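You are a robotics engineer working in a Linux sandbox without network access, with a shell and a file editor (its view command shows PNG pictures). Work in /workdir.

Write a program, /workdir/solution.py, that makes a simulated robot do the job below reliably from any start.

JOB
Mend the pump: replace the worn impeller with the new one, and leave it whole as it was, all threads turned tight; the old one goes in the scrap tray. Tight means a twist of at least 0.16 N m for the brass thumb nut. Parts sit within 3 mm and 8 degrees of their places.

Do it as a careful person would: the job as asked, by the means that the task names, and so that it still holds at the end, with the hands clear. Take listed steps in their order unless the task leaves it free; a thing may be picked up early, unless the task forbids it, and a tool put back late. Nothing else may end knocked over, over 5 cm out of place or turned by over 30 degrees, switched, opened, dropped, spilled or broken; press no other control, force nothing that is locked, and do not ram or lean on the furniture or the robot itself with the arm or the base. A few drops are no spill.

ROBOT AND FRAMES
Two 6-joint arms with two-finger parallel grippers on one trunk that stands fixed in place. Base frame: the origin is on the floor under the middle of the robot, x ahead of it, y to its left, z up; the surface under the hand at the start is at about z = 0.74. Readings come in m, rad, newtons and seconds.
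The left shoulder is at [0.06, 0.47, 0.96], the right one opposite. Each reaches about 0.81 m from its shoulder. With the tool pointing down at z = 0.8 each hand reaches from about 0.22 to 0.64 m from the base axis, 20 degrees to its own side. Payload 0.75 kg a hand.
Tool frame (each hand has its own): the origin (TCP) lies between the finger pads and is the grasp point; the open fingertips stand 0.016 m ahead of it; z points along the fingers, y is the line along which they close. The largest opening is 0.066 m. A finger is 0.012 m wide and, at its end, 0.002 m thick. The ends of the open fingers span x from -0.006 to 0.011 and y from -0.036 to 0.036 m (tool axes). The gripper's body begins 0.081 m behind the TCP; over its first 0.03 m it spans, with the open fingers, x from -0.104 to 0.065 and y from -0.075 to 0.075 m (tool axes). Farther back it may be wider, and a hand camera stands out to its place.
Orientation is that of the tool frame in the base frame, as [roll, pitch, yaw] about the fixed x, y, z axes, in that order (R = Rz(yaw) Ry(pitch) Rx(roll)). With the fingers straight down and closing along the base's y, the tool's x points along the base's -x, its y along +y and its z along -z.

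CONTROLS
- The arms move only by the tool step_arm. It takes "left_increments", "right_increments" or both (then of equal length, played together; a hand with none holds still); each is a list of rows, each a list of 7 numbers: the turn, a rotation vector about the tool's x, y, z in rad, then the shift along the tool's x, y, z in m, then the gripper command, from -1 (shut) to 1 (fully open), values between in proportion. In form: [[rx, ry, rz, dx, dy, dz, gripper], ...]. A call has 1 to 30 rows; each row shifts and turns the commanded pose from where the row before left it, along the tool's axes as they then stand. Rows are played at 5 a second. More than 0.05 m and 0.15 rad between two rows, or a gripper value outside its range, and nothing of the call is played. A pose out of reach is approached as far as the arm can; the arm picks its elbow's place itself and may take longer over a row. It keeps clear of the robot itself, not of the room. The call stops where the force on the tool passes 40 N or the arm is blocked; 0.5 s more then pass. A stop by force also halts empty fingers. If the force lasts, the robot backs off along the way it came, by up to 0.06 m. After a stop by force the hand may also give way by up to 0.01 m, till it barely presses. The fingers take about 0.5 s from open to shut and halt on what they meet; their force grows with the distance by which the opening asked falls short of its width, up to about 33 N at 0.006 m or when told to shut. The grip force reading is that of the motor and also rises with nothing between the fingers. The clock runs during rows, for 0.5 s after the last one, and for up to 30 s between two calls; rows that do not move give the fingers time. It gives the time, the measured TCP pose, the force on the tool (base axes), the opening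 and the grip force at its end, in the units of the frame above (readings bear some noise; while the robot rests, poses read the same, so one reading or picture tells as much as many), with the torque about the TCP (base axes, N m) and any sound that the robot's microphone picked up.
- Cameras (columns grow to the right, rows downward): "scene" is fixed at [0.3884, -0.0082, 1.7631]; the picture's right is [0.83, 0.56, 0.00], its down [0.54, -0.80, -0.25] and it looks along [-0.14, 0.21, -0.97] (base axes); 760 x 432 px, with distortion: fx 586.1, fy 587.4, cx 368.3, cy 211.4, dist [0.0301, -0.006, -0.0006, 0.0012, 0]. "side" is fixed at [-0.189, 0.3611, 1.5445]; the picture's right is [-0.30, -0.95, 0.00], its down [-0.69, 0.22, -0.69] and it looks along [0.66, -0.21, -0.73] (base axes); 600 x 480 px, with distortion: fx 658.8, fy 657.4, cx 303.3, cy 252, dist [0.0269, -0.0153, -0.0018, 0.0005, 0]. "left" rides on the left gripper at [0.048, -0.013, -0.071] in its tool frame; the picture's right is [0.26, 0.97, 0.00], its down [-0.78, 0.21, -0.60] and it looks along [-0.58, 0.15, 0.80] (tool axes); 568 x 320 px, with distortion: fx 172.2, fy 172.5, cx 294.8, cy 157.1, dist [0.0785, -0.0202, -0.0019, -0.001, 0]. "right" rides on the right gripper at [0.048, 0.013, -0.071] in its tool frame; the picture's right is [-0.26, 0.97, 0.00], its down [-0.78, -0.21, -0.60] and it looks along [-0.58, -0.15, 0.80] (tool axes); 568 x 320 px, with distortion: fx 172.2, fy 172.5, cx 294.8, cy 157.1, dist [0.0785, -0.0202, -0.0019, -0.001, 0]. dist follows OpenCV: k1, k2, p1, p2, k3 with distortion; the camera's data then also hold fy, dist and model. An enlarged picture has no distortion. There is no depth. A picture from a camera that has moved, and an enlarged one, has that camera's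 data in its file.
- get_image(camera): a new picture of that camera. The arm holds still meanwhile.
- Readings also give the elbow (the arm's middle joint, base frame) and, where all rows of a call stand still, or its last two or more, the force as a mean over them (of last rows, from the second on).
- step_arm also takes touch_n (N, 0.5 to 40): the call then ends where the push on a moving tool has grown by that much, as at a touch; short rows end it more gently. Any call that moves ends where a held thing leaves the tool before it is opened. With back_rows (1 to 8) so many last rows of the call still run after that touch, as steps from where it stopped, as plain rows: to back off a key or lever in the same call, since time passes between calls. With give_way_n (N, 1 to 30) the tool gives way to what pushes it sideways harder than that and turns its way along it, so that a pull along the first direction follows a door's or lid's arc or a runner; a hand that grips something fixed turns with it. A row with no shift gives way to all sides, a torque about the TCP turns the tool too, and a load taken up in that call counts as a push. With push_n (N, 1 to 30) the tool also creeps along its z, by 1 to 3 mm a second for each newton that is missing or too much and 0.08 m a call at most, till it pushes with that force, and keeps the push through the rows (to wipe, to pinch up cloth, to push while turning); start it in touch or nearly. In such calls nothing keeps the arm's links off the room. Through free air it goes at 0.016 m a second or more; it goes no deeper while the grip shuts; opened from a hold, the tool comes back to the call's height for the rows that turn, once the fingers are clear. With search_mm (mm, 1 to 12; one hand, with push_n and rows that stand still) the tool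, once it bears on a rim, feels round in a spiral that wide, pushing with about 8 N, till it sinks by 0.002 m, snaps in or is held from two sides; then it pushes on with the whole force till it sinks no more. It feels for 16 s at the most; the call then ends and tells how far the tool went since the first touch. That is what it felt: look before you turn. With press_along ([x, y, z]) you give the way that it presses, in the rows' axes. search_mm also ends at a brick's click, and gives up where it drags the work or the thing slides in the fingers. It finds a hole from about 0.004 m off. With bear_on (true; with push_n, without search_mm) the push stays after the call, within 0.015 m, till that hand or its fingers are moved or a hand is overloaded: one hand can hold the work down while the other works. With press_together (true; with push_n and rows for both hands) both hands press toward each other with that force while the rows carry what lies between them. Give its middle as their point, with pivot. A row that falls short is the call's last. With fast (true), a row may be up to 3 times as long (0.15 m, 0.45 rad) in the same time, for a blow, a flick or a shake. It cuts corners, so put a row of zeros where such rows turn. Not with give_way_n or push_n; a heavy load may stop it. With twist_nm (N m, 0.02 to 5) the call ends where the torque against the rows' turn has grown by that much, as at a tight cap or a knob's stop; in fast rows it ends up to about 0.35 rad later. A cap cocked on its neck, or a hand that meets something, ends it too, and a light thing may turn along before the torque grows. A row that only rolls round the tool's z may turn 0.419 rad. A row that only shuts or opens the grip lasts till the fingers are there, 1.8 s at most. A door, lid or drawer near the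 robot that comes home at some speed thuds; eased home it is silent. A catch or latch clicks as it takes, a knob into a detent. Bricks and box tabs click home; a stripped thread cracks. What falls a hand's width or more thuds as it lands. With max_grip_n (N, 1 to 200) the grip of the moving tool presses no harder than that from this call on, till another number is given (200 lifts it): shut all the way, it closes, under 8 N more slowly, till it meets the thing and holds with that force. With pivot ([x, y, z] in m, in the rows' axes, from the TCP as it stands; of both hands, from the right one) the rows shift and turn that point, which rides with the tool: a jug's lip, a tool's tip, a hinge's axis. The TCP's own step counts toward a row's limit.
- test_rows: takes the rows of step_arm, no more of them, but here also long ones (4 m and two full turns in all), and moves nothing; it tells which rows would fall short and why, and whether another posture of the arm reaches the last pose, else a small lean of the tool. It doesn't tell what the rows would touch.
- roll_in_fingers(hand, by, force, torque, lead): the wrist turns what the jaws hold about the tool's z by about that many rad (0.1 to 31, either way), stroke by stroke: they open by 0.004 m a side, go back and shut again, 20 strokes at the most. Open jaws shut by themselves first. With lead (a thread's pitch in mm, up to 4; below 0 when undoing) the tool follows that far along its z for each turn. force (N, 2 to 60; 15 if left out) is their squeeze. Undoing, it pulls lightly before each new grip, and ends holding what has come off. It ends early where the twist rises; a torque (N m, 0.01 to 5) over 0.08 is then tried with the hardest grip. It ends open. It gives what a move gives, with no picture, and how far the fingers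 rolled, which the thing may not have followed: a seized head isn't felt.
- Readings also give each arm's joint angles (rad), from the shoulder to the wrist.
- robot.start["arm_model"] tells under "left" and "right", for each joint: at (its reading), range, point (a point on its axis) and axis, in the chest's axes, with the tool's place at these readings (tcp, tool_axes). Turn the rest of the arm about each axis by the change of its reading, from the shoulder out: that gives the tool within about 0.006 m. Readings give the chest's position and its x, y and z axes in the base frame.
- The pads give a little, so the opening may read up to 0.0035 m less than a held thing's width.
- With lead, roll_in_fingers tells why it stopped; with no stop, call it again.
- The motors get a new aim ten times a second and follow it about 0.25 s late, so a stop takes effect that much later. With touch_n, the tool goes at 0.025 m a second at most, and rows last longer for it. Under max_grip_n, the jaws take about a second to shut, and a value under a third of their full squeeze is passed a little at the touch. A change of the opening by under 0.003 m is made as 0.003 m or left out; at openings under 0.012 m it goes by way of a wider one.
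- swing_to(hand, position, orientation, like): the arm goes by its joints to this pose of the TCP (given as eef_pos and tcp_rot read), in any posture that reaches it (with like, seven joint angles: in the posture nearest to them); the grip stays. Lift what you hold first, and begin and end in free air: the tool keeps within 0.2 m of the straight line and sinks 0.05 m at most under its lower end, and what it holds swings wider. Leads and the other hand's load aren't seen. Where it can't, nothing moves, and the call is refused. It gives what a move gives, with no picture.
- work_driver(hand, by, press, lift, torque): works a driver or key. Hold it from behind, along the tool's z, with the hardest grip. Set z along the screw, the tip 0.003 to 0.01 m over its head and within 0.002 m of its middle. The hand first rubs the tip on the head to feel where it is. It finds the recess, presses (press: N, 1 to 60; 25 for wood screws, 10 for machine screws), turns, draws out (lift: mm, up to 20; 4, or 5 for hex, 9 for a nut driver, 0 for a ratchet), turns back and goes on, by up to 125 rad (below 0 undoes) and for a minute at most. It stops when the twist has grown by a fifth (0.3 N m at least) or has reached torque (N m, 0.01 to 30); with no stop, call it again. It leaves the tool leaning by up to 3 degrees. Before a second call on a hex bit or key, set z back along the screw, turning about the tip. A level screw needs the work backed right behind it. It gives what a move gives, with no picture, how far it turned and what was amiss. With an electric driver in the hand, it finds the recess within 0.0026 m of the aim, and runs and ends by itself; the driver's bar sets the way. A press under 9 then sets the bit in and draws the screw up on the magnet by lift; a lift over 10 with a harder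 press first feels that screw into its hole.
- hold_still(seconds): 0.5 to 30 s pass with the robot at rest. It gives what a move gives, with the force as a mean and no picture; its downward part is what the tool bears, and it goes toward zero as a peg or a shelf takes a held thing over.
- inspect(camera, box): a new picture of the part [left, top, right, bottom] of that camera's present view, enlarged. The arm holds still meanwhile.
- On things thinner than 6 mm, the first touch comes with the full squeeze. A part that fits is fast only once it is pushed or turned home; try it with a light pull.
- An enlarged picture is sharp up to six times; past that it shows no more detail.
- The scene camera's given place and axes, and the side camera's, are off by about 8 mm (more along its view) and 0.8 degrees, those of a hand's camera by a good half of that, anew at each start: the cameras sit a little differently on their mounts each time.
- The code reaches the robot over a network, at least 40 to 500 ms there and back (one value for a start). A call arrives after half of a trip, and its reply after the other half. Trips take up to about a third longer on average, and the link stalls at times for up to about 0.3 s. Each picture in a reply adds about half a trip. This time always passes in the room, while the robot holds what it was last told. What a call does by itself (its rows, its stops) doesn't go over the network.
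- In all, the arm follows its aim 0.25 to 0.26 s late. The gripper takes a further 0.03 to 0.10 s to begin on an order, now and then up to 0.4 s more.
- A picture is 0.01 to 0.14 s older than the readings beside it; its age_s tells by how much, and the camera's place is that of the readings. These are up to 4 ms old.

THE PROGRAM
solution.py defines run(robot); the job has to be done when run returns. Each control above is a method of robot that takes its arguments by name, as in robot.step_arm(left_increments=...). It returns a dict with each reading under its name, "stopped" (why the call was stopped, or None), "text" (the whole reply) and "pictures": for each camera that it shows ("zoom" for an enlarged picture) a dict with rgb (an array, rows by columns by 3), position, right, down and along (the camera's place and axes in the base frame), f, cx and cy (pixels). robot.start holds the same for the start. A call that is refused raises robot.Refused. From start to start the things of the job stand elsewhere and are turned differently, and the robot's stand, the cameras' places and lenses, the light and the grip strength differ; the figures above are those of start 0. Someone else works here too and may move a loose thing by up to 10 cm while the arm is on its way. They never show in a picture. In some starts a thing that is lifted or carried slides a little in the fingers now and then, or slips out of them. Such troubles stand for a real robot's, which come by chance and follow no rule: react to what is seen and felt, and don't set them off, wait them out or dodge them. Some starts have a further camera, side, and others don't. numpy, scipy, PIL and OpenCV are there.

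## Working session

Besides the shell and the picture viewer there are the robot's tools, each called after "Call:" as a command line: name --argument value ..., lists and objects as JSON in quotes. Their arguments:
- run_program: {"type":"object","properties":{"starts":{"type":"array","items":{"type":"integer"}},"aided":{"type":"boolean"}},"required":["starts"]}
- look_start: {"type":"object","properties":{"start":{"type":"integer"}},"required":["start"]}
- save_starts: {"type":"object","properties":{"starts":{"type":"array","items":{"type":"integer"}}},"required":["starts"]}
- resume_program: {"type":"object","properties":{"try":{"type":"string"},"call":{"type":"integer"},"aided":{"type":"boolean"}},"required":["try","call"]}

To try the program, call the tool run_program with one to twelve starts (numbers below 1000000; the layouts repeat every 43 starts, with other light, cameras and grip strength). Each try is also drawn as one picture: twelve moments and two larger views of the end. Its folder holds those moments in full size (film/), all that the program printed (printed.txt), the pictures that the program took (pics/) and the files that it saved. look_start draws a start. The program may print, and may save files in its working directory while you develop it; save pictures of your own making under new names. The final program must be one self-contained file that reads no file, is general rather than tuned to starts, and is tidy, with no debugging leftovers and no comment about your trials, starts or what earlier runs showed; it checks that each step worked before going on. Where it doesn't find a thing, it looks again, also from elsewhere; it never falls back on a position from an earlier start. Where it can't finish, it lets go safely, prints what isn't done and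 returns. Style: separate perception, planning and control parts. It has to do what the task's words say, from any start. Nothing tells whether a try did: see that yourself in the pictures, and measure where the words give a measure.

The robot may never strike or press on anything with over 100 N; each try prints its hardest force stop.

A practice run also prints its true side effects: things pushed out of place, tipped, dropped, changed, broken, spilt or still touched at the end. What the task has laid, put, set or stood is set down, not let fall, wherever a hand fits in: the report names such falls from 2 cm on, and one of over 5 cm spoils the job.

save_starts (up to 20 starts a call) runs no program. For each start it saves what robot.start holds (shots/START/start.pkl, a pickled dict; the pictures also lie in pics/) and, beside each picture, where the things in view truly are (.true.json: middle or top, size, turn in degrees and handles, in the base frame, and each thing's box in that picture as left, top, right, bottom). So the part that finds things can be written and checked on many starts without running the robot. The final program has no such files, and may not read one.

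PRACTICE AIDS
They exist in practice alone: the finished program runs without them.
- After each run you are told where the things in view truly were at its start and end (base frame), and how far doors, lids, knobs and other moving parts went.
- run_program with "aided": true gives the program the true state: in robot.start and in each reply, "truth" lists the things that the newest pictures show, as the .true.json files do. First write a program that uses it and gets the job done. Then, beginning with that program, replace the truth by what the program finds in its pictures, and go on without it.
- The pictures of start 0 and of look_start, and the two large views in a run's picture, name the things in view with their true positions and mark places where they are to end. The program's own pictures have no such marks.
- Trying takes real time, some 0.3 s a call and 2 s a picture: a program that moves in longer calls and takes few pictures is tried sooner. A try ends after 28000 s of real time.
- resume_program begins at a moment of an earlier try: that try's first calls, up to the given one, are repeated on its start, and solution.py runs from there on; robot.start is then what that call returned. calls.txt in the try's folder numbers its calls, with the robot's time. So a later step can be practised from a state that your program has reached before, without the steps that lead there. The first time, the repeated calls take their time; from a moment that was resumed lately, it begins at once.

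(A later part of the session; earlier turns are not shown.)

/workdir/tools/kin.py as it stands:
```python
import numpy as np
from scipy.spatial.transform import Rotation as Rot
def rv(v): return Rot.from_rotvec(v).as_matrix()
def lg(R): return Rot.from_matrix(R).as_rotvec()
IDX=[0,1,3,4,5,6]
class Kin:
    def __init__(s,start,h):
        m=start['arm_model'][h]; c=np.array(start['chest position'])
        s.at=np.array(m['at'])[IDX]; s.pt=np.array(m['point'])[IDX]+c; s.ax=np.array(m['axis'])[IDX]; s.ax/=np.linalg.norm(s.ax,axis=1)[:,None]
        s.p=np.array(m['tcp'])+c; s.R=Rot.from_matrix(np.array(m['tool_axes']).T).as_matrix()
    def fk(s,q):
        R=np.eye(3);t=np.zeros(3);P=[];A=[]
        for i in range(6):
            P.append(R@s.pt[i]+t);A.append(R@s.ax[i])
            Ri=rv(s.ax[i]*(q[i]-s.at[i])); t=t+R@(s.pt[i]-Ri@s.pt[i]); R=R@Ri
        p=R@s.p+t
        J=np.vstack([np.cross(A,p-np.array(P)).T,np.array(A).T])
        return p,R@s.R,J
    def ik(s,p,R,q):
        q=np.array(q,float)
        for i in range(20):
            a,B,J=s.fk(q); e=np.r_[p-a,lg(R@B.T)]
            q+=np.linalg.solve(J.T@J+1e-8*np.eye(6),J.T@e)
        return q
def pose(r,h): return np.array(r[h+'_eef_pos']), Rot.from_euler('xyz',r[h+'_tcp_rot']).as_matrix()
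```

```bash
cd /workdir && cat src/arm.py src/plan.py
```

```text
from plan import *

# ---------------------------------------------------------------------------
# Control: one arm with its gripper and camera
# ---------------------------------------------------------------------------

FIRM_GRIP = 60


class Mishap(Exception):
    """A step went wrong in a way that another attempt may put right."""


class Impasse(Exception):
    """The job can't be finished."""


class Arm:
    """Poses are true poses of the tool; joints are as the motors report them, aim as they are commanded."""

    def __init__(self, robot, side):
        self.robot, self.side = robot, side
        self.chain = Chain(robot.start, side)
        self.read(robot.start)
        self.lens = View(robot.start["pictures"][side])
        self.read_mount = inverse(self.chain.forward(self.joints)) @ self.lens.given_pose
        self.calibration = Calibration(self.chain, self.read_mount)
        self.aim = self.resting_aim()
        self.asked_opening = FULL_OPENING
        self.load = self.hold = None
        self.pairs = []

    def read(self, reply):
        angles = reply[self.side + "_tcp_rot"]
        pose = pose_of(reply[self.side + "_eef_pos"], Rotation.from_euler("xyz", angles).as_matrix())
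        self.joints = self.chain.inverse(pose)
        self.opening = reply[self.side + "_grip_width"]
        self.upthrust = reply[self.side + "_ft_force"][2]
        self.twist = -pose[:3, 2] @ reply[self.side + "_torque"]
        self.reply = reply

    @property
    def pose(self):
        return self.calibration.tool(self.joints)

    def friction(self, joints):
        """How far each joint's aim must lead before the joint moves: (downward, upward)."""
        reach = length(self.chain.forward(joints)[:2, 3] - self.chain.shoulder[:2])
        half = np.array([3.1, 8 + 24 * reach, 6.3, 2.2, 3.6, 2.2]) * 1e-3
        sag = np.array([0, -35 * reach, -3, 0, 0, 0]) * 1e-3
        return sag - half, sag + half

    def resting_aim(self):
        return self.joints + np.mean(self.friction(self.joints), axis=0)

    def play(self, aims, **options):
        """Send aims for the joints as rows. A stop ends the series, and its reason is returned."""
        steps = []
        for before, after in zip([self.aim] + list(aims), aims):
            twist = twist_between(self.chain.forward(before), self.chain.forward(after))
            count = int(max(length(twist[:3]) / 0.045, length(twist[3:]) / 0.145)) + 1
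            poses = [self.chain.forward(before + (after - before) * k / count) for k in range(count + 1)]
            steps += [inverse(first) @ second for first, second in zip(poses, poses[1:])]
        grip = float(np.clip(2 * self.asked_opening / FULL_OPENING - 1, -1, 1))
        rows = [[*map(float, rot_vector(step[:3, :3])), *map(float, step[:3, 3]), grip] for step in steps]
        for batch in np.array_split(rows, (len(rows) + 29) // 30):
            self.read(self.robot.step_arm(**{self.side + "_increments": batch.tolist()}, **options))
            if self.reply["stopped"]:
                self.aim = self.resting_aim()
                return self.reply["stopped"]
        self.aim = np.array(aims[-1])
        return None

    def follow(self, path, free=True, **options):
        """Go through a list of joint positions, leading each joint by its friction; free: touching nothing."""
        start, before, lead, aims = self.joints, self.joints, self.aim - self.joints, []
        heading = np.zeros(6)
        for joints in path:
            low, high = self.friction(joints)
            step = joints - before
            heading = np.where(np.abs(step) > 1e-4, np.sign(step), heading)
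            lead = np.where(heading > 0, np.maximum(high, lead), np.where(heading < 0, np.minimum(low, lead), lead))
            aims.append(joints + lead)
            before = joints
        stopped = self.play(aims + aims[-1:] * 2, **options)
        if free and not stopped:
            sliding = heading * (self.joints - (path[-3] if len(path) > 2 else start)) > 3e-3
            self.aim += 0.6 * sliding * (self.joints + np.where(heading > 0, high, low) - self.aim)
        return stopped

    def go(self, path, free=True):
        """Follow a path that must not end in a stop or with the load gone."""
        stopped = self.follow(path, free)
        if self.load is not None and not self.grips(self.load):
            raise Mishap(f"the {self.load.name} left the fingers")
        if stopped:
            raise Mishap(stopped)

    def move(self, pose, step=0.02, free=True):
        self.go(self.calibration.line(self.pose, pose, step), free)

    def arc(self, start, centre, angle, rise=0.0):
        """Joint positions that swing the tool from a pose round an upright axis."""
        shares = np.linspace(0, 1, int(np.ceil(abs(angle) / 0.135)) + 1)[1:]
        return [self.calibration.joints(pose_of(centre + UP * rise * share, rot_z(angle * share)) @ shifted(start, -centre))
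                for share in shares]

    def settle(self, pose, tolerance=0.5 * MM, height=1.0 * MM):
        """Friction makes the joints land a little off: nudge the fewest of them until the tool is there."""
        scale = np.array([tolerance, tolerance, height, 0.7 * DEG, 0.7 * DEG, 0.7 * DEG])
        for attempt in range(25):
            miss = twist_between(self.pose, pose) / scale
            if max(length(miss[:2]), abs(miss[2]), length(miss[3:5]), abs(miss[5])) < 1 + max(attempt - 12, 0) / 8:
                break
            effect = np.column_stack([twist_between(self.pose, self.calibration.tool(self.joints + 1e-5 * joint))
                                      for joint in np.eye(6)]) / 1e-5 / scale[:, None]
            plans = []
            for chosen in list(itertools.product((0, 1), repeat=6))[1:]:
                change = np.linalg.lstsq(effect * chosen, miss, rcond=None)[0] * chosen
                scatter = np.sum((effect * chosen * 1.2e-3) ** 2)
                plans.append((np.sum((effect @ change - miss) ** 2) + scatter, chosen, change))
            self.go([self.joints + min(plans)[2]])
        self.relax()

    def relax(self):
        """Aim where the joints are, so that they neither creep nor press."""
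        self.play([self.resting_aim()] * 2)

    def open(self, opening):
        self.asked_opening, self.load = opening, None
        self.play([self.aim] * 2)

    def shut(self):
        self.asked_opening = 0.0
        self.play([self.aim] * 2, max_grip_n=FIRM_GRIP)

    def grips(self, part):
        return abs(self.opening - part.grip_width) < 3.5 * MM

    def look(self, points=None):
        """A picture of the hand's camera, enlarged to the given points of the world."""
        self.lens.pose = self.calibration.camera(self.joints)
        view = take_view(self.robot, self.side, self.lens, points)
        view.joints = self.joints_in(view)
        view.tool = self.calibration.tool(view.joints)
        view.pose = view.tool @ self.calibration.mount
        view.blinds = [(finger_shape(self.opening), view.tool, 1.2 * MM)]
        if self.load is not None:
            view.blinds.append((self.load.shape, view.tool @ self.hold, 1.2 * MM))
        return view

    def joints_in(self, view):
        """The joints at the moment of a picture. Its given place differs from the readings by two fixed shifts."""
        read, given = self.chain.forward(self.joints), view.given_pose @ inverse(self.read_mount)
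        self.pairs.append((np.c_[read[:3, :3], np.eye(3)], given[:3, 3] - read[:3, 3]))
        terms, gaps = map(np.concatenate, zip(*self.pairs))
        shifts = np.linalg.solve(terms.T @ terms + 0.01 * np.eye(6), terms.T @ gaps)
        return self.chain.inverse(shifted(given, -self.pairs[-1][0] @ shifts))
from see import *
from kin import *

# ---------------------------------------------------------------------------
# Planning: grasps, parking spots, strokes and routes. A part is gripped with
# the pads parallel to its axis; the hand may lean to reach farther.
# ---------------------------------------------------------------------------

LEANS = np.arange(-30, 51, 5) * DEG
YAWS = np.arange(24) * 15 * DEG
LEAN_COST = (LEANS[:, None] / (25 * DEG)) ** 2
RELAY_COST = 4.0
FARTHEST = 0.585

Carry = namedtuple("Carry", "cost arm grasp spot")
Stroke = namedtuple("Stroke", "cost arm lean low high")


def tool_axes(lean, yaw):
    """Fingers down, then leaning toward the heading yaw, with the camera's side underneath."""
    return rot_z(yaw) @ rot([0, -lean, 0]) @ np.diag([-1.0, 1.0, -1.0])


def grasp_of(part, lean, yaw):
    """The tool's pose in the part's frame: the axis crosses the middle of the pads, whose tips end at the grip level."""
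    above_tips = 5.5 * MM * np.cos(lean) + 4.8 * MM * abs(np.sin(lean))
    return pose_of(UP * (part.grip_level + above_tips), tool_axes(lean, yaw)) @ pose_of(-mm(3.5, 0, 10.3))


@cache
def grasps_of(part):
    return np.array([[grasp_of(part, lean, yaw) for yaw in YAWS] for lean in LEANS])


@cache
def hand_points(opening):
    """Points on the hand in the tool's frame, and the extra room that each one needs."""
    fingers = finger_shape(opening).solids
    blades = [np.linspace(finger.corners[:4], finger.corners[4:], 10).reshape(-1, 3) for finger in fingers[::2]]
    knuckles = [finger.corners for finger in fingers[1::2]]
    boxes = [mm(*itertools.product(*sides)) for sides in (
        ((-35, 0, 35), (-75, -45, -15, 15, 45, 75), (-81, -111)), ((-113, -85, -60), (-23, 23), (-90, -140)),
        ((38, 66), (-28, 0, 28), (-62, -90)), ((-35, 35), (-35, 35), (-150, -190, -230)))]
    groups = [np.vstack(group) for group in (blades, knuckles, boxes)]
    return np.vstack(groups), np.repeat(mm(0, 4, 10), [len(group) for group in groups])


def strain(arm, tools):
    """How hard each pose of the tool is for the arm; infinite where it can't be held well."""
    joints = arm.calibration.joints(tools)
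    stretch = arm.chain.stretch(joints)
    room = np.minimum(joints - arm.chain.limits[:, 0], arm.chain.limits[:, 1] - joints).min(axis=-1)
    cost = (np.maximum(stretch - 0.5, 0) / 0.05) ** 2 + (np.maximum(stretch - 0.55, 0) / 0.015) ** 2
    return np.where((stretch < FARTHEST) & (room > 0.1) & (joints[..., 4] > 0.3), cost, np.inf), joints


def by_turn(first, second):
    """For each turn of a part, the sums of the costs of its grasps before and after that turn."""
    return first + np.stack([np.roll(second, -turn, axis=-1) for turn in range(len(YAWS))], axis=-3)


class Planner:
    def __init__(self, world, arms):
        self.world, self.arms = world, arms
        self.kept_free = []

    def obstacles(self, arm, *without):
        obstacles, platform = self.world.solids(*without), Shape()
        obstacles.block((-1, -1, 0), (1.5, 1, TABLE_LEVEL))
        platform.block((-0.3, -0.65, 0), (0.18, 0.65, 0.835))
        return obstacles.joined(platform, arm.calibration.stand)

    @staticmethod
    def clearance(obstacles, tools, opening, most, load=np.zeros((0, 3))):
        points, extra = hand_points(opening)
        points, extra = np.vstack([points, load]), np.r_[extra, np.zeros(len(load))]
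        placed = points @ tools[:, :3, :3].swapaxes(1, 2) + tools[:, None, :3, 3]
        distance = obstacles.distance(placed.reshape(-1, 3), most + extra.max()).reshape(len(tools), -1)
        return np.minimum((distance - extra).min(axis=1), most)

    def costs(self, arm, tools, part, obstacles=None, spare_spin=True):
        """The cost of gripping a part at these poses of the tool; without obstacles, a lower bound of it."""
        cost, joints = strain(arm, tools)
        if spare_spin:
            cost = np.where(np.abs(joints[..., 5]) < 2.7, cost + (joints[..., 5] / 3) ** 4, np.inf)
        possible = np.isfinite(cost)
        if obstacles is not None and possible.any():
            gap = self.clearance(obstacles, tools[possible], part.opening, 12 * MM)
            cost[possible] += np.where(gap > 1.5 * MM, ((12 * MM - gap) / (8 * MM)) ** 2, np.inf)
        return cost

    def spots(self, part):
        """Poses on the bare table where the part has room, and what each costs."""
        world = self.world
        room = np.minimum(world.room, world.solids(part).distance(world.cells + UP * 3 * MM, 0.2)) - part.radius
        for other, place in self.kept_free:
            if other is not part:
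                room = np.minimum(room, np.linalg.norm(world.cells - place, axis=1) - other.radius - part.radius)
        away = np.linalg.norm(world.cells - world.table[:3, 3], axis=1)
        chosen = (room > 8 * MM) & (away < 0.34)
        cost = (np.maximum(55 * MM - room, 0) / (20 * MM)) ** 2 + (away / 0.25) ** 2
        return np.array([pose_of(cell) for cell in world.cells[chosen]]).reshape(-1, 4, 4), cost[chosen]

    def carry(self, part, goal, ways, park=False):
        """The first leg of a part's way to its goal: straight there (spot is None) or to a spot on the table."""
        grasps, takes, gives, direct = grasps_of(part), {}, {}, []
        obstacles = {arm: self.obstacles(arm, part) for arm in self.arms}
        for arm in self.arms:
            takes[arm] = self.costs(arm, part.pose @ grasps, part, obstacles[arm]) + LEAN_COST
            ends = self.costs(arm, goal @ grasps, part, obstacles[arm])
            gives[arm] = np.tile(ends.reshape(len(LEANS), ways, -1).min(axis=1), ways)
            total = takes[arm] + gives[arm]
            direct.append(Carry(total.min(), arm, grasps.reshape(-1, 4, 4)[total.argmin()], None))
        best = Carry(np.inf, None, None, None) if park else min(direct, key=lambda carry: carry.cost)
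        if best.cost < RELAY_COST + 2:
            return best

        def relay(spot, cost, obstacles):
            there = {arm: self.costs(arm, spot @ grasps, part, obstacles.get(arm)) for arm in self.arms}
            onward = np.min([by_turn(gives[arm] + LEAN_COST, there[arm]).min(axis=(1, 2)) for arm in self.arms], axis=0)
            totals = np.array([by_turn(takes[arm], there[arm]) + onward[:, None, None] for arm in self.arms])
            arm, turn, lean, yaw = np.unravel_index(totals.argmin(), totals.shape)
            return Carry(totals.min() / 2 + cost + RELAY_COST, self.arms[arm], grasps[lean, yaw], turned(spot, YAWS[turn]))

        options = sorted(((relay(spot, cost, {}).cost, cost, spot) for spot, cost in zip(*self.spots(part))),
                         key=lambda option: option[0])
        for bound, cost, spot in options[:60]:
            if bound < best.cost - 0.2:
                best = min(best, relay(spot, cost, obstacles), key=lambda carry: carry.cost)
        return best if np.isfinite(best.cost) else None

    def landing(self, arm, poses, extra=0.0):
        """Of these poses for the held part, the one that the arm reaches best, or None."""
        tools, obstacles = np.asarray(poses) @ inverse(arm.hold), self.obstacles(arm)
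        costs = self.costs(arm, tools, arm.load) + extra
        shortlist = np.argsort(costs)[:400]
        costs = self.costs(arm, tools[shortlist], arm.load, obstacles) + (extra + np.zeros(len(tools)))[shortlist]
        return poses[shortlist[costs.argmin()]] if np.isfinite(costs.min()) else None

    def any_spot(self, arm):
        """A pose on the table for the held part, or None."""
        spots, costs = self.spots(arm.load)
        poses = [turned(spot, yaw) for spot in spots for yaw in YAWS[::2]]
        return self.landing(arm, poses, np.repeat(costs, len(YAWS[::2]))) if poses else None

    def stroke(self, nut):
        """The arm, lean and range of headings that turn a nut best; a stroke is a whole number of its flats."""
        tools, strokes = pose_of(apply(self.world.pump, nut.seat[:3, 3])) @ grasps_of(nut), []
        for arm in self.arms:
            costs = self.costs(arm, tools, nut, self.obstacles(arm, nut), spare_spin=False) + LEAN_COST
            spins = arm.calibration.joints(tools)[..., 5]
            for lean, first, steps in itertools.product(np.flatnonzero(LEANS >= 0), range(len(YAWS)), range(3, 22, 3)):
                window = (first + np.arange(steps + 1)) % len(YAWS)
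                if np.abs(np.diff(spins[lean, window])).max() < 1:
                    strokes.append(Stroke(costs[lean, window].max() + len(YAWS) / steps, arm, LEANS[lean],
                                          YAWS[first], YAWS[first] + steps * YAWS[1]))
        best = min(strokes, key=lambda stroke: stroke.cost)
        return best if np.isfinite(best.cost) else None

    def outlooks(self, arm, target, distances, count, room):
        """Poses from which the hand's camera sees a place: the easiest first, then as unlike as can be."""
        tools = np.array([pose_of(target, tool_axes(lean, yaw)) @ pose_of([0.3 * distance, 0, -distance])
                          for distance in distances for lean in np.arange(0, 46, 9) * DEG for yaw in YAWS])
        costs, joints = strain(arm, tools)
        away = np.linalg.norm(tools[:, :3, 3] - target, axis=1)
        costs += (joints[:, 5] / 2.2) ** 4 + (1 + tools[:, 2, 2]) * 8 + (away - away.min()) / 0.03
        costs[self.clearance(self.obstacles(arm), tools, FULL_OPENING, room) < room] = np.inf
        if not np.isfinite(costs.min()):
            return []
        chosen = [costs.argmin()]
        while len(chosen) < count:
            gaps = np.linalg.norm((joints[:, None] - joints[chosen]) * [3, 3, 2, 2, 2, 1], axis=2).min(axis=1)
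            chosen.append(np.argmax(gaps * (gaps > 0) - 0.15 * costs))
        return list(tools[chosen])

    def route(self, arm, goal, room):
        """Joint positions that rise, sweep over and come down, as low as leaves this much room; or None."""
        start, joints, obstacles = arm.pose, arm.calibration.joints, self.obstacles(arm)
        load = np.zeros((0, 3)) if arm.load is None else apply(arm.hold, arm.load.corners[::3])
        opening = round(max(arm.opening, arm.asked_opening), 3)
        for arch in (0, 0.15, 0.3, 0.5):
            for level in np.arange(min(start[2, 3], goal[2, 3]), 1.12, 0.015):
                up, over = [raised(pose, max(level - pose[2, 3], 0)) for pose in (start, goal)]
                if max(arm.chain.stretch(joints(pose)) for pose in (up, over)) > FARTHEST + 0.012:
                    break
                way = np.vstack([joints(up), sweep(joints(up), joints(over))])
                way += np.outer(np.sin(np.linspace(0, np.pi, len(way))), [0, -arch, 0, 0, arch, 0])
                tools = np.array([arm.calibration.tool(place) for place in way])
                if self.clearance(obstacles, tools, opening, room, load).min() >= room:
                    rise = arm.calibration.line(start, up) + [way[0]] if up[2, 3] > start[2, 3] else []
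                    fall = [way[-1]] * 2 + arm.calibration.line(over, goal) if over[2, 3] > goal[2, 3] else []
                    return rise + list(way) + fall
        return None
```

```bash
cd /workdir && cat src/see.py src/world.py src/find.py src/parts.py
```

```text
from world import *

# ---------------------------------------------------------------------------
# Perception: cameras, and what is found and measured with them. A camera is
# anything whose look(points) gives a view that is enlarged to these points.
# ---------------------------------------------------------------------------

LEVEL_DOUBT = np.array([3 * MM] * 3 + [0.5 * DEG] * 2 + [5 * DEG])
HELD_DOUBT = np.array([2 * MM] * 3 + [4 * DEG] * 3)
PUMP_DOUBT = np.array([1.5 * MM] * 3 + [0.4 * DEG] * 3)
GOOD_SUPPORT = 0.45


def take_view(robot, camera, lens, points=None):
    """A new picture; with points, enlarged to the part of the lens's view that holds them."""
    if points is None:
        reply = robot.get_image(camera=camera)
    else:
        size = np.array([lens.width, lens.height])
        pixels = np.clip(lens.project(points), 0, size)
        low, high = pixels.min(axis=0), pixels.max(axis=0)
        span = size * np.clip(((high - low) / size).max(), 1 / 6, 1)
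        corner = np.clip((low + high - span) / 2, 0, size - span)
        reply = robot.inspect(camera=camera, box=[int(edge) for edge in np.r_[corner, corner + span]])
    return View(next(iter(reply["pictures"].values())), lens.pose)


class FixedCamera:
    def __init__(self, robot, name):
        self.robot, self.name = robot, name
        self.lens = View(robot.start["pictures"][name])
        self.correction = np.eye(4)

    def look(self, points=None):
        self.lens.pose = self.correction @ self.lens.given_pose
        view = take_view(self.robot, self.name, self.lens, points)
        view.pose = self.correction @ view.given_pose
        return view


def search_step(reach):
    return max(reach / 12, 1.5 * MM)


def fit_near(view, shape, guess, doubt, reach=0.0, turns=(0,)):
    """A shape's fit, after a search within reach of the guess; None where the picture doesn't bear it out."""
    if reach > 0:
        guess = search(view, shape, guess, reach, search_step(reach), turns)[0]
    pixels = np.clip(1.7 * search_step(reach) / pixel_size(view, guess[:3, 3]), 6, 20)
    fit = fit_shape([view], shape, guess, doubt, pixels)
    return fit if fit.support > GOOD_SUPPORT and fit.count > 40 else None


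def find_pump(camera, around, reach):
    """Where a fixed camera sees the assembled pump, or None."""
    pump = World(around).landmark()
    for guess in search(camera.look(), pump, around, reach, 8 * MM, np.arange(-90, 91, 15) * DEG, keep=3):
        view = camera.look(ball(guess[:3, 3] - UP * 0.02, 0.11))
        fit = fit_near(view, pump, guess, [8 * MM] * 3 + [1 * DEG] * 2 + [3 * DEG], 0.012, np.arange(-12, 13, 3) * DEG)
        if fit and fit.support > 0.55:
            return fit.pose
    return None


def measure(camera, world, thing, guess, reach=0.0, turn=0.0):
    """The pose of a thing that stands upright within reach of the guess and turned by so much at most, or None."""
    view = camera.look(thing.outline(guess, reach + 8 * MM))
    view.blinds.append((world.solids(thing), np.eye(4), 0))
    fit = fit_near(view, thing.shape, guess, LEVEL_DOUBT, reach, thing.turns(search_step(reach), turn))
    if fit and thing.shape is IMPELLER and turn > thing.repeat / 2:
        # The vanes repeat twice as often as the square bore does.
        other = fit_near(view, IMPELLER, turned(fit.pose, thing.repeat), LEVEL_DOUBT)
        if other and other.support_of("bore") > fit.support_of("bore"):
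            fit = other
    return fit and upright(fit.pose)


def measure_pump(camera, world, *without):
    """The pump's pose as this camera sees it from where it is now, or None."""
    view = camera.look(ball(world.pump[:3, 3], 0.07))
    view.blinds += [(thing.shape, thing.pose, 1.5 * MM) for thing in without if thing.pose is not None]
    fit = fit_near(view, world.landmark(*without), world.pump, PUMP_DOUBT)
    return fit and fit.pose


def measure_shaft(camera, world):
    """How the bare shaft stands in the pump's frame, or None."""
    pump = measure_pump(camera, world)
    if pump is None:
        return None
    view = camera.look(ball(pump[:3, 3] + UP * SHAFT_HEIGHT / 2, 0.02))
    doubt = [0.5 * MM] * 3 + [0.3 * DEG] * 2 + [5 * DEG]
    fits = [fit_near(view, SHAFT, turned(pump, turn), doubt) for turn in np.arange(-45, 45, 10) * DEG]
    fit = max(filter(None, fits), key=lambda fit: fit.support, default=None)
    return fit and pose_of(rotation=rot_z(yaw_of(inverse(pump) @ fit.pose)))


def measure_hold(arm, world):
    """The pose, in the tool's frame, of the part that the arm holds, or None."""
    view = arm.look(arm.load.outline(arm.pose @ arm.hold, 8 * MM))
    view.blinds = view.blinds[:1] + [(world.solids(), np.eye(4), -2 * MM)]
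    fit = fit_near(view, arm.load.shape, view.tool @ arm.hold, HELD_DOUBT)
    return fit and inverse(view.tool) @ fit.pose


def seek(camera, world, thing, around, reach):
    """Search a camera's whole view for a thing on the table and check each candidate in an enlarged one."""
    view, solids = camera.look(), world.solids(thing)
    view.blinds.append((solids, np.eye(4), 0))

    def allowed(places):
        middles = places + UP * thing.height / 2
        if thing is world.tray:
            return view.pick(view.smooth, middles)[:, 1] > 15
        return (view.shows(middles) | (thing is world.leaflet)) & (solids.distance(middles, 0.01) > 0.008)

    step = np.clip(thing.radius / 12, 3 * MM, 12 * MM)
    start = pose_of([*around[:2], TABLE_LEVEL])
    for guess in search(view, thing.shape, start, reach, step, thing.turns(step), 4, allowed):
        pose = measure(camera, world, thing, guess, 3 * step, np.pi if isinstance(thing, Part) else 8 * DEG)
        if pose is not None:
            return pose
    return None


def map_table(view, centre):
    """Cells of the table's plane, and for each how far the bare table reaches around it."""
    cell = 4 * MM
    steps = np.arange(-110, 111) * cell
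    cells = centre + np.stack(np.meshgrid(steps, steps, [0]), axis=-1).reshape(-1, 3)
    shades = np.log(cv2.GaussianBlur(view.rgb.astype(np.float32), (0, 0), 1.2) + 4)
    shades = view.pick(shades, cells).reshape(len(steps), len(steps), 3)
    tint = shades - shades.mean(axis=2, keepdims=True)
    contrast = cv2.morphologyEx(shades.mean(axis=2), cv2.MORPH_GRADIENT, np.ones((3, 3)))
    plain = (contrast < 0.09) & view.shows(cells).reshape(contrast.shape)
    beside_pump = np.abs(np.hypot(*np.meshgrid(steps, steps)) - 0.135) < 0.025
    plain &= np.linalg.norm(tint - np.median(tint[beside_pump & plain], axis=0), axis=2) < 0.07
    plain = cv2.morphologyEx(plain.astype(np.uint8), cv2.MORPH_OPEN, np.ones((3, 3)))
    patches = cv2.connectedComponents(plain, connectivity=4)[1]
    shares = np.bincount(patches[beside_pump & (plain > 0)])
    bare = np.isin(patches, np.flatnonzero(shares > 0.1 * shares.sum())).astype(np.uint8)
    room = (cv2.distanceTransform(np.pad(bare, 1), cv2.DIST_L2, 5)[1:-1, 1:-1] + 2 * bare) * cell
    return cells.reshape(tint.shape)[::4, ::4].reshape(-1, 3), room[::4, ::4].ravel()
from find import *

# ---------------------------------------------------------------------------
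# Perception: what is known of the scene. The world frame is the base frame,
# moved by a little so that the pump stands where it was first seen.
# ---------------------------------------------------------------------------

TABLE_LEVEL = 0.74


class Thing:
    """Something loose. ways: how many turns about its z leave it the same. pose is None while it isn't known."""

    def __init__(self, name, shape, ways):
        self.name, self.shape, self.ways = name, shape, ways
        self.corners = np.vstack([solid.corners for solid in shape.solids])
        self.radius = np.linalg.norm(self.corners[:, :2], axis=1).max()
        self.height = self.corners[:, 2].max()
        self.repeat = {NUT: 0.0, IMPELLER: 45 * DEG}.get(shape, 2 * np.pi / ways)
        self.pose = None

    def turns(self, step, reach=np.pi):
        """Turns to try in a search on a grid this fine, up to where the thing looks the same again."""
        reach = min(reach, self.repeat / 2)
        return np.linspace(-reach, reach, 2 * int(np.ceil(reach / np.clip(2 * step / self.radius, 1 * DEG, 12 * DEG))) + 1)

    def outline(self, pose, margin):
        """Points that a picture has to hold to show the thing."""
        return apply(pose, ball(UP * self.height / 2, np.hypot(self.radius, self.height / 2) + margin))


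class Part(Thing):
    """A part of the pump. Its seat and the top of the peg that it slides onto are given in the pump's frame."""

    def __init__(self, name, shape, ways, grip_level, grip_width, seat, peg_top):
        super().__init__(name, shape, ways)
        self.grip_level, self.grip_width = grip_level, grip_width
        self.opening = grip_width + 11 * MM
        self.seat, self.peg_top = seat, peg_top


class World:
    def __init__(self, pump):
        self.pump = pump
        self.table = raised(pump, -FLANGE_HEIGHT)
        self.shaft = np.eye(4)
        self.nuts = [Part(f"nut {number}", NUT, 24, 22 * MM, 21.6 * MM, pose_of(stud + UP * EAR_HEIGHT), STUD_HEIGHT)
                     for number, stud in enumerate(STUDS, 1)]
        self.cover = Part("cover", COVER, 1, 40 * MM, 31.5 * MM, np.eye(4), STUD_HEIGHT)
        self.worn, self.new = [Part(f"{state} impeller", IMPELLER, 4, 17 * MM, 17.6 * MM,
                                    pose_of(UP * SHOULDER_HEIGHT), SHAFT_HEIGHT) for state in ("worn", "new")]
        self.tray, self.leaflet = Thing("scrap tray", TRAY, 2), Thing("leaflet", LEAFLET, 1)
        self.things = self.nuts + [self.cover, self.worn, self.new, self.tray, self.leaflet]
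        for part in self.nuts + [self.cover, self.worn]:
            part.pose = pump @ part.seat
        self.cells = self.room = None

    def on_pump(self, thing):
        if thing.pose is None:
            return False
        place = apply(inverse(self.pump), thing.pose[:3, 3])
        return length(place[:2]) < 65 * MM and place[2] > -10 * MM

    def solids(self, *without):
        """All that stands on the table, as one shape in the world frame."""
        solids = Shape()
        for shape, pose in ((BODY, self.pump), (SEAT, self.pump), (SHAFT, self.pump @ self.shaft)):
            solids = solids.joined(shape, pose, edges=False)
        for thing in self.things:
            if thing.pose is not None and thing not in without:
                solids = solids.joined(thing.shape, thing.pose, edges=False)
        return solids

    def landmark(self, *without):
        """The pump as it now looks, in its own frame."""
        landmark = BODY.joined(SEAT).joined(SHAFT, self.shaft)
        for thing in self.things:
            if self.on_pump(thing) and thing not in without:
                landmark = landmark.joined(thing.shape, inverse(self.pump) @ thing.pose, thing.shape is not IMPELLER)
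        return landmark
from parts import *

# ---------------------------------------------------------------------------
# Perception: finding a shape whose place is only roughly known
# ---------------------------------------------------------------------------


class EdgeMap:
    """For each of eight directions, how near each pixel lies to an edge that faces that way."""

    WAYS = 8

    def __init__(self, view, slack):
        self.view = view
        across = cv2.Sobel(view.smooth, cv2.CV_32F, 1, 0, scale=1 / 8)
        downward = cv2.Sobel(view.smooth, cv2.CV_32F, 0, 1, scale=1 / 8)
        xx, xy, yy = [(a * b).sum(axis=2) for a, b in ((across, across), (across, downward), (downward, downward))]
        facing = 0.5 * np.arctan2(2 * xy, xx - yy)
        slope = np.sqrt(xx + yy) / (0.5 + np.minimum(view.smooth[..., 0], 60) / 100)
        strength = slope ** 3 / (slope ** 3 + 1.3 ** 3)
        size = 2 * int(round(slack)) + 1
        layers = []
        for way in range(self.WAYS):
            layer = strength * np.cos(facing - np.pi * way / self.WAYS) ** 8
            layer = cv2.dilate(layer.astype(np.float32), cv2.getStructuringElement(cv2.MORPH_ELLIPSE, (size, size)))
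            layers.append(cv2.GaussianBlur(layer, (0, 0), 0.4 + slack / 2))
        layers = np.array(layers)
        self.layers = layers - 0.5 * np.roll(layers, self.WAYS // 2, axis=0)

    def scores(self, shape, pose, shifts, near, count=160):
        """How well the shape's edges are met with the shape at this pose plus each of the shifts."""
        view = self.view
        eye = apply(inverse(pose), view.pose[:3, 3])
        points, tangents, _ = shape.edges_from(eye)
        seen = ~shape.hides(eye, points)
        points, tangents = apply(pose, points[seen]), tangents[seen] @ pose[:3, :3].T
        if near:
            seen = view.shows(points)
            points, tangents = points[seen], tangents[seen]
        total = np.zeros(len(shifts))
        chosen = np.unique(np.linspace(0, len(points) - 1, min(count, len(points))).astype(int))
        for point, tangent in zip(points[chosen], tangents[chosen]):
            along = view.project(point + 1e-4 * tangent) - view.project(point)
            way = int(round(np.arctan2(along[0], -along[1]) / np.pi * self.WAYS)) % self.WAYS
            pixels = view.project(point + shifts)
            inside = view.inside(pixels)
            columns, rows = np.rint(pixels[inside]).astype(int).T
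            total[inside] += self.layers[way, rows, columns]
        return total / max(len(chosen), 1)


def level_grid(reach, step):
    """Horizontal shifts that cover a disc."""
    line = np.arange(-reach, reach + step / 2, step)
    shifts = np.array([(x, y, 0) for x in line for y in line])
    return shifts[np.linalg.norm(shifts, axis=1) <= reach + 1e-9]


def pixel_size(view, point):
    return apply(inverse(view.pose), point)[2] / view.focal[0]


def search(view, shape, guess, reach, step, turns=(0,), keep=1, allowed=None):
    """The best poses for a shape on the guess's level, within reach of it, best first."""
    shifts = level_grid(reach, step)
    if allowed is not None:
        shifts = shifts[allowed(guess[:3, 3] + shifts)]
    if len(shifts) == 0:
        return []
    edges = EdgeMap(view, 0.5 * step / pixel_size(view, guess[:3, 3]))
    poses = [nudged(guess, np.r_[0, 0, 0, 0, 0, turn]) for turn in turns]
    scores = np.array([edges.scores(shape, pose, shifts, near=reach < 0.05) for pose in poses])
    best, found = scores.max(axis=0), []
    while len(found) < keep and best.max() > -1:
        at = best.argmax()
        found.append(shifted(poses[scores[:, at].argmax()], shifts[at]))
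        best[np.linalg.norm(shifts - shifts[at], axis=1) < 25 * MM] = -1
    return found
from fit import *

# ---------------------------------------------------------------------------
# Perception: the parts. Each stands on its own origin with z up; the pump's
# origin is the middle of its flange's top face, with the spout toward -x.
# ---------------------------------------------------------------------------

FLANGE_HEIGHT = 104 * MM
STUDS = [polar(52 * MM, angle * DEG) for angle in (0, 115, -115)]
EAR_HEIGHT = 8 * MM
NUT_HEIGHT = 33 * MM
COVER_HEIGHT = 56 * MM
IMPELLER_HEIGHT = 28 * MM
SHOULDER_HEIGHT = 3 * MM
SHAFT_HEIGHT = 24 * MM
STUD_HEIGHT = 20 * MM
FULL_OPENING = 66 * MM


def mm(*values):
    return np.array(values, float) * MM


def rectangle(x, y, height):
    return mm((x, y, height), (-x, y, height), (-x, -y, height), (x, -y, height))


def nut_shape():
    nut = Shape()
    nut.ring(11.6 * MM, NUT_HEIGHT, tag="head")
    nut.ring(3 * MM, NUT_HEIGHT, tag="bore")
    nut.ring(11.6 * MM, 21.1 * MM, tag="neck")
    nut.ring(6.7 * MM, 0, tag="foot")
    nut.rod(mm(0, 0, 0), mm(0, 0, 21), 6.7 * MM, "shank")
    nut.drum(mm((11.6, 21.1), (11.6, 33)))
    nut.drum(mm((6.7, 0), (6.7, 22)))
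    return nut


def cover_shape():
    cover = Shape()
    dome = mm((39.9, 0), (39.95, 19.9), (36, 26), (16, 29))
    for radius, height in dome[:3]:
        cover.ring(radius, height, tag="dome")
    cover.drum(dome)
    cover.ring(11.3 * MM, COVER_HEIGHT, tag="inlet")
    cover.ring(16.1 * MM, 55 * MM, tag="inlet")
    cover.drum(mm((16.1, 20), (16.1, 55), (15, 56)))
    for stud in STUDS:
        cover.ring(10.4 * MM, EAR_HEIGHT, stud, "ear")
        cover.ring(10.4 * MM, 0, stud, "ear")
        cover.drum(mm((10.4, 0), (10.4, 8)), stud)
        cover.solid(mm(*[(x, y, z) for x in (36, 48) for y in (-7, 7) for z in (0, 8)]) @ rot_z(np.arctan2(stud[1], stud[0])).T)
    angles = np.linspace(0, 2 * np.pi, 48, endpoint=False)
    mouth = mm(*[(-72, 8.65 * np.cos(a), 12.2 + 8.65 * np.sin(a)) for a in angles])
    cover.curve(mouth, np.roll(mouth, 1, axis=0) - np.roll(mouth, -1, axis=0), "spout")
    cover.rod(mm(-41, 0, 12.2), mm(-72, 0, 12.2), 8.65 * MM, "spout")
    cover.solid(np.vstack([mouth[::2], mouth[::2] * [0, 1, 1]]))
    return cover


def body_shape():
    body = Shape()
    body.ring(62.9 * MM, -1.1 * MM, tag="flange")
    body.ring(62.9 * MM, -10.2 * MM, tag="flange")
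    body.drum(mm((62, 0), (62.9, -1.1), (62.9, -10.2)))
    body.drum(mm((48, -10), (48, -100)))
    body.block(mm(-62.5, -27.5, -72), mm(0, 27.5, -34))
    body.polygon(rectangle(64.8, 69.8, -99.5), "plate")
    body.block(mm(-64.8, -69.8, -104), mm(64.8, 69.8, -99.5))
    return body


def impeller_shape():
    impeller = Shape()
    impeller.ring(28 * MM, 0, tag="disc")
    impeller.ring(28 * MM, 2.6 * MM, tag="disc")
    impeller.drum(mm((28, 0), (28, 2.6)))
    impeller.ring(9.5 * MM, 26.7 * MM, tag="hub")
    impeller.ring(8.6 * MM, IMPELLER_HEIGHT, tag="hub")
    impeller.rod(mm(0, 0, 12), mm(0, 0, 26), 9.5 * MM, "hub")
    impeller.drum(mm((9.5, 0), (9.5, 26.7), (8.6, 28)))
    impeller.polygon(rectangle(4.25, 4.25, 28), "bore")
    for vane in range(8):
        middle = np.array([polar((12.3 + 15 * share) * MM, (45 * vane + 0.8 + 41.5 * share) * DEG, 11.75 * MM)
                           for share in np.linspace(0, 1, 16)])
        along = unit(np.gradient(middle, axis=0))
        for side in (-1, 1):
            impeller.curve(middle + side * 0.8 * MM * np.cross(UP, along), along, "vane")
    return impeller


def seat_shape():
    """What the cover hides of the flange: the O-ring and the studs."""
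    seat = Shape()
    seat.ring(34.5 * MM, 1.2 * MM, tag="ring")
    seat.ring(31.2 * MM, 1.8 * MM, tag="ring")
    for stud in STUDS:
        seat.rod(stud, stud + mm(0, 0, 19), 3 * MM, "stud")
        seat.ring(2.6 * MM, STUD_HEIGHT, stud, "stud")
        seat.drum(mm((2.9, 0), (2.9, 19), (2.5, 19.9)), stud)
    return seat


def shaft_shape():
    shaft = Shape()
    shaft.ring(9.05 * MM, SHOULDER_HEIGHT, tag="shoulder")
    shaft.drum(mm((9.05, 0), (9.05, 3)))
    foot, neck, tip = rectangle(4, 4, 3), rectangle(4, 4, 21), rectangle(2.65, 2.65, 24)
    shaft.polygon(neck, "shaft")
    shaft.polygon(tip, "shaft")
    for corners in zip(foot, neck, tip):
        shaft.line(*corners[:2], "shaft")
        shaft.line(*corners[1:], "shaft")
    shaft.solid(np.vstack([foot, neck, tip]))
    return shaft


def tray_shape():
    tray = Shape(2 * MM)
    for inset, height in ((0, 35), (3, 35), (3, 4), (0, 0)):
        for side in (-1, 1):
            tray.line(mm(side * (60 - inset), -65, height), mm(side * (60 - inset), 65, height))
            tray.line(mm(-50, side * (75 - inset), height), mm(50, side * (75 - inset), height))
    tray.block(mm(-60, -75, 0), mm(60, 75, 4))
    for side in (-1, 1):
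        tray.block(mm(side * 57, -75, 0), mm(side * 60, 75, 35))
        tray.block(mm(-60, side * 72, 0), mm(60, side * 75, 35))
    return tray


def leaflet_shape():
    """A sheet that leans back by 60 degrees, facing -x."""
    def on_sheet(*places):
        return mm(*[(-96.5 + rise * np.cos(60 * DEG), y, rise * np.sin(60 * DEG)) for y, rise in places])

    leaflet = Shape(5 * MM)
    sheet = on_sheet((210, 1), (-210, 1), (-210, 304), (210, 304))
    leaflet.polygon(sheet)
    leaflet.polygon(on_sheet((-82, 18), (-190, 18), (-190, 119), (-82, 119)))
    leaflet.solid(np.vstack([sheet, mm((97, 210, 0), (97, -210, 0), (97, 210, 263), (97, -210, 263))]))
    return leaflet


def finger_shape(opening):
    """Both fingers in the tool's frame."""
    fingers = Shape()
    for side in (-1, 1):
        def at(*corners):
            return (mm(*corners) + [0, opening / 2, 0]) * [1, side, 1]
        tip_near, tip_far, heel, back_tip, back = at((8.3, 0, 15.8), (-1.23, 0, 15.8), (-10.36, 2.45, -10),
                                                     (8.82, 2.76, 14), (14.76, 15.19, -15))
        fingers.line(tip_near, tip_far, "tip")
        fingers.line(tip_far, heel, "tip")
        fingers.line(back_tip, back, "tip")
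        fingers.solid(at((8.4, 0, 15.8), (-1.23, 0, 15.8), (8.4, 1.9, 15.8), (-1.23, 1.9, 15.8),
                         (19.4, 5, -37.5), (19.4, 24.8, -37.5), (-20, 5, -37.5), (-20, 24.8, -37.5)))
        fingers.solid(at(*[(x, y, z) for y in (5.5, 32) for x, z in
                           ((19, -36), (27, -40), (32.5, -48), (32.5, -56), (26, -62), (-27, -62), (-20, -36))]))
    return fingers


NUT, COVER, IMPELLER = nut_shape(), cover_shape(), impeller_shape()
BODY, SEAT, SHAFT = body_shape(), seat_shape(), shaft_shape()
TRAY, LEAFLET = tray_shape(), leaflet_shape()
```

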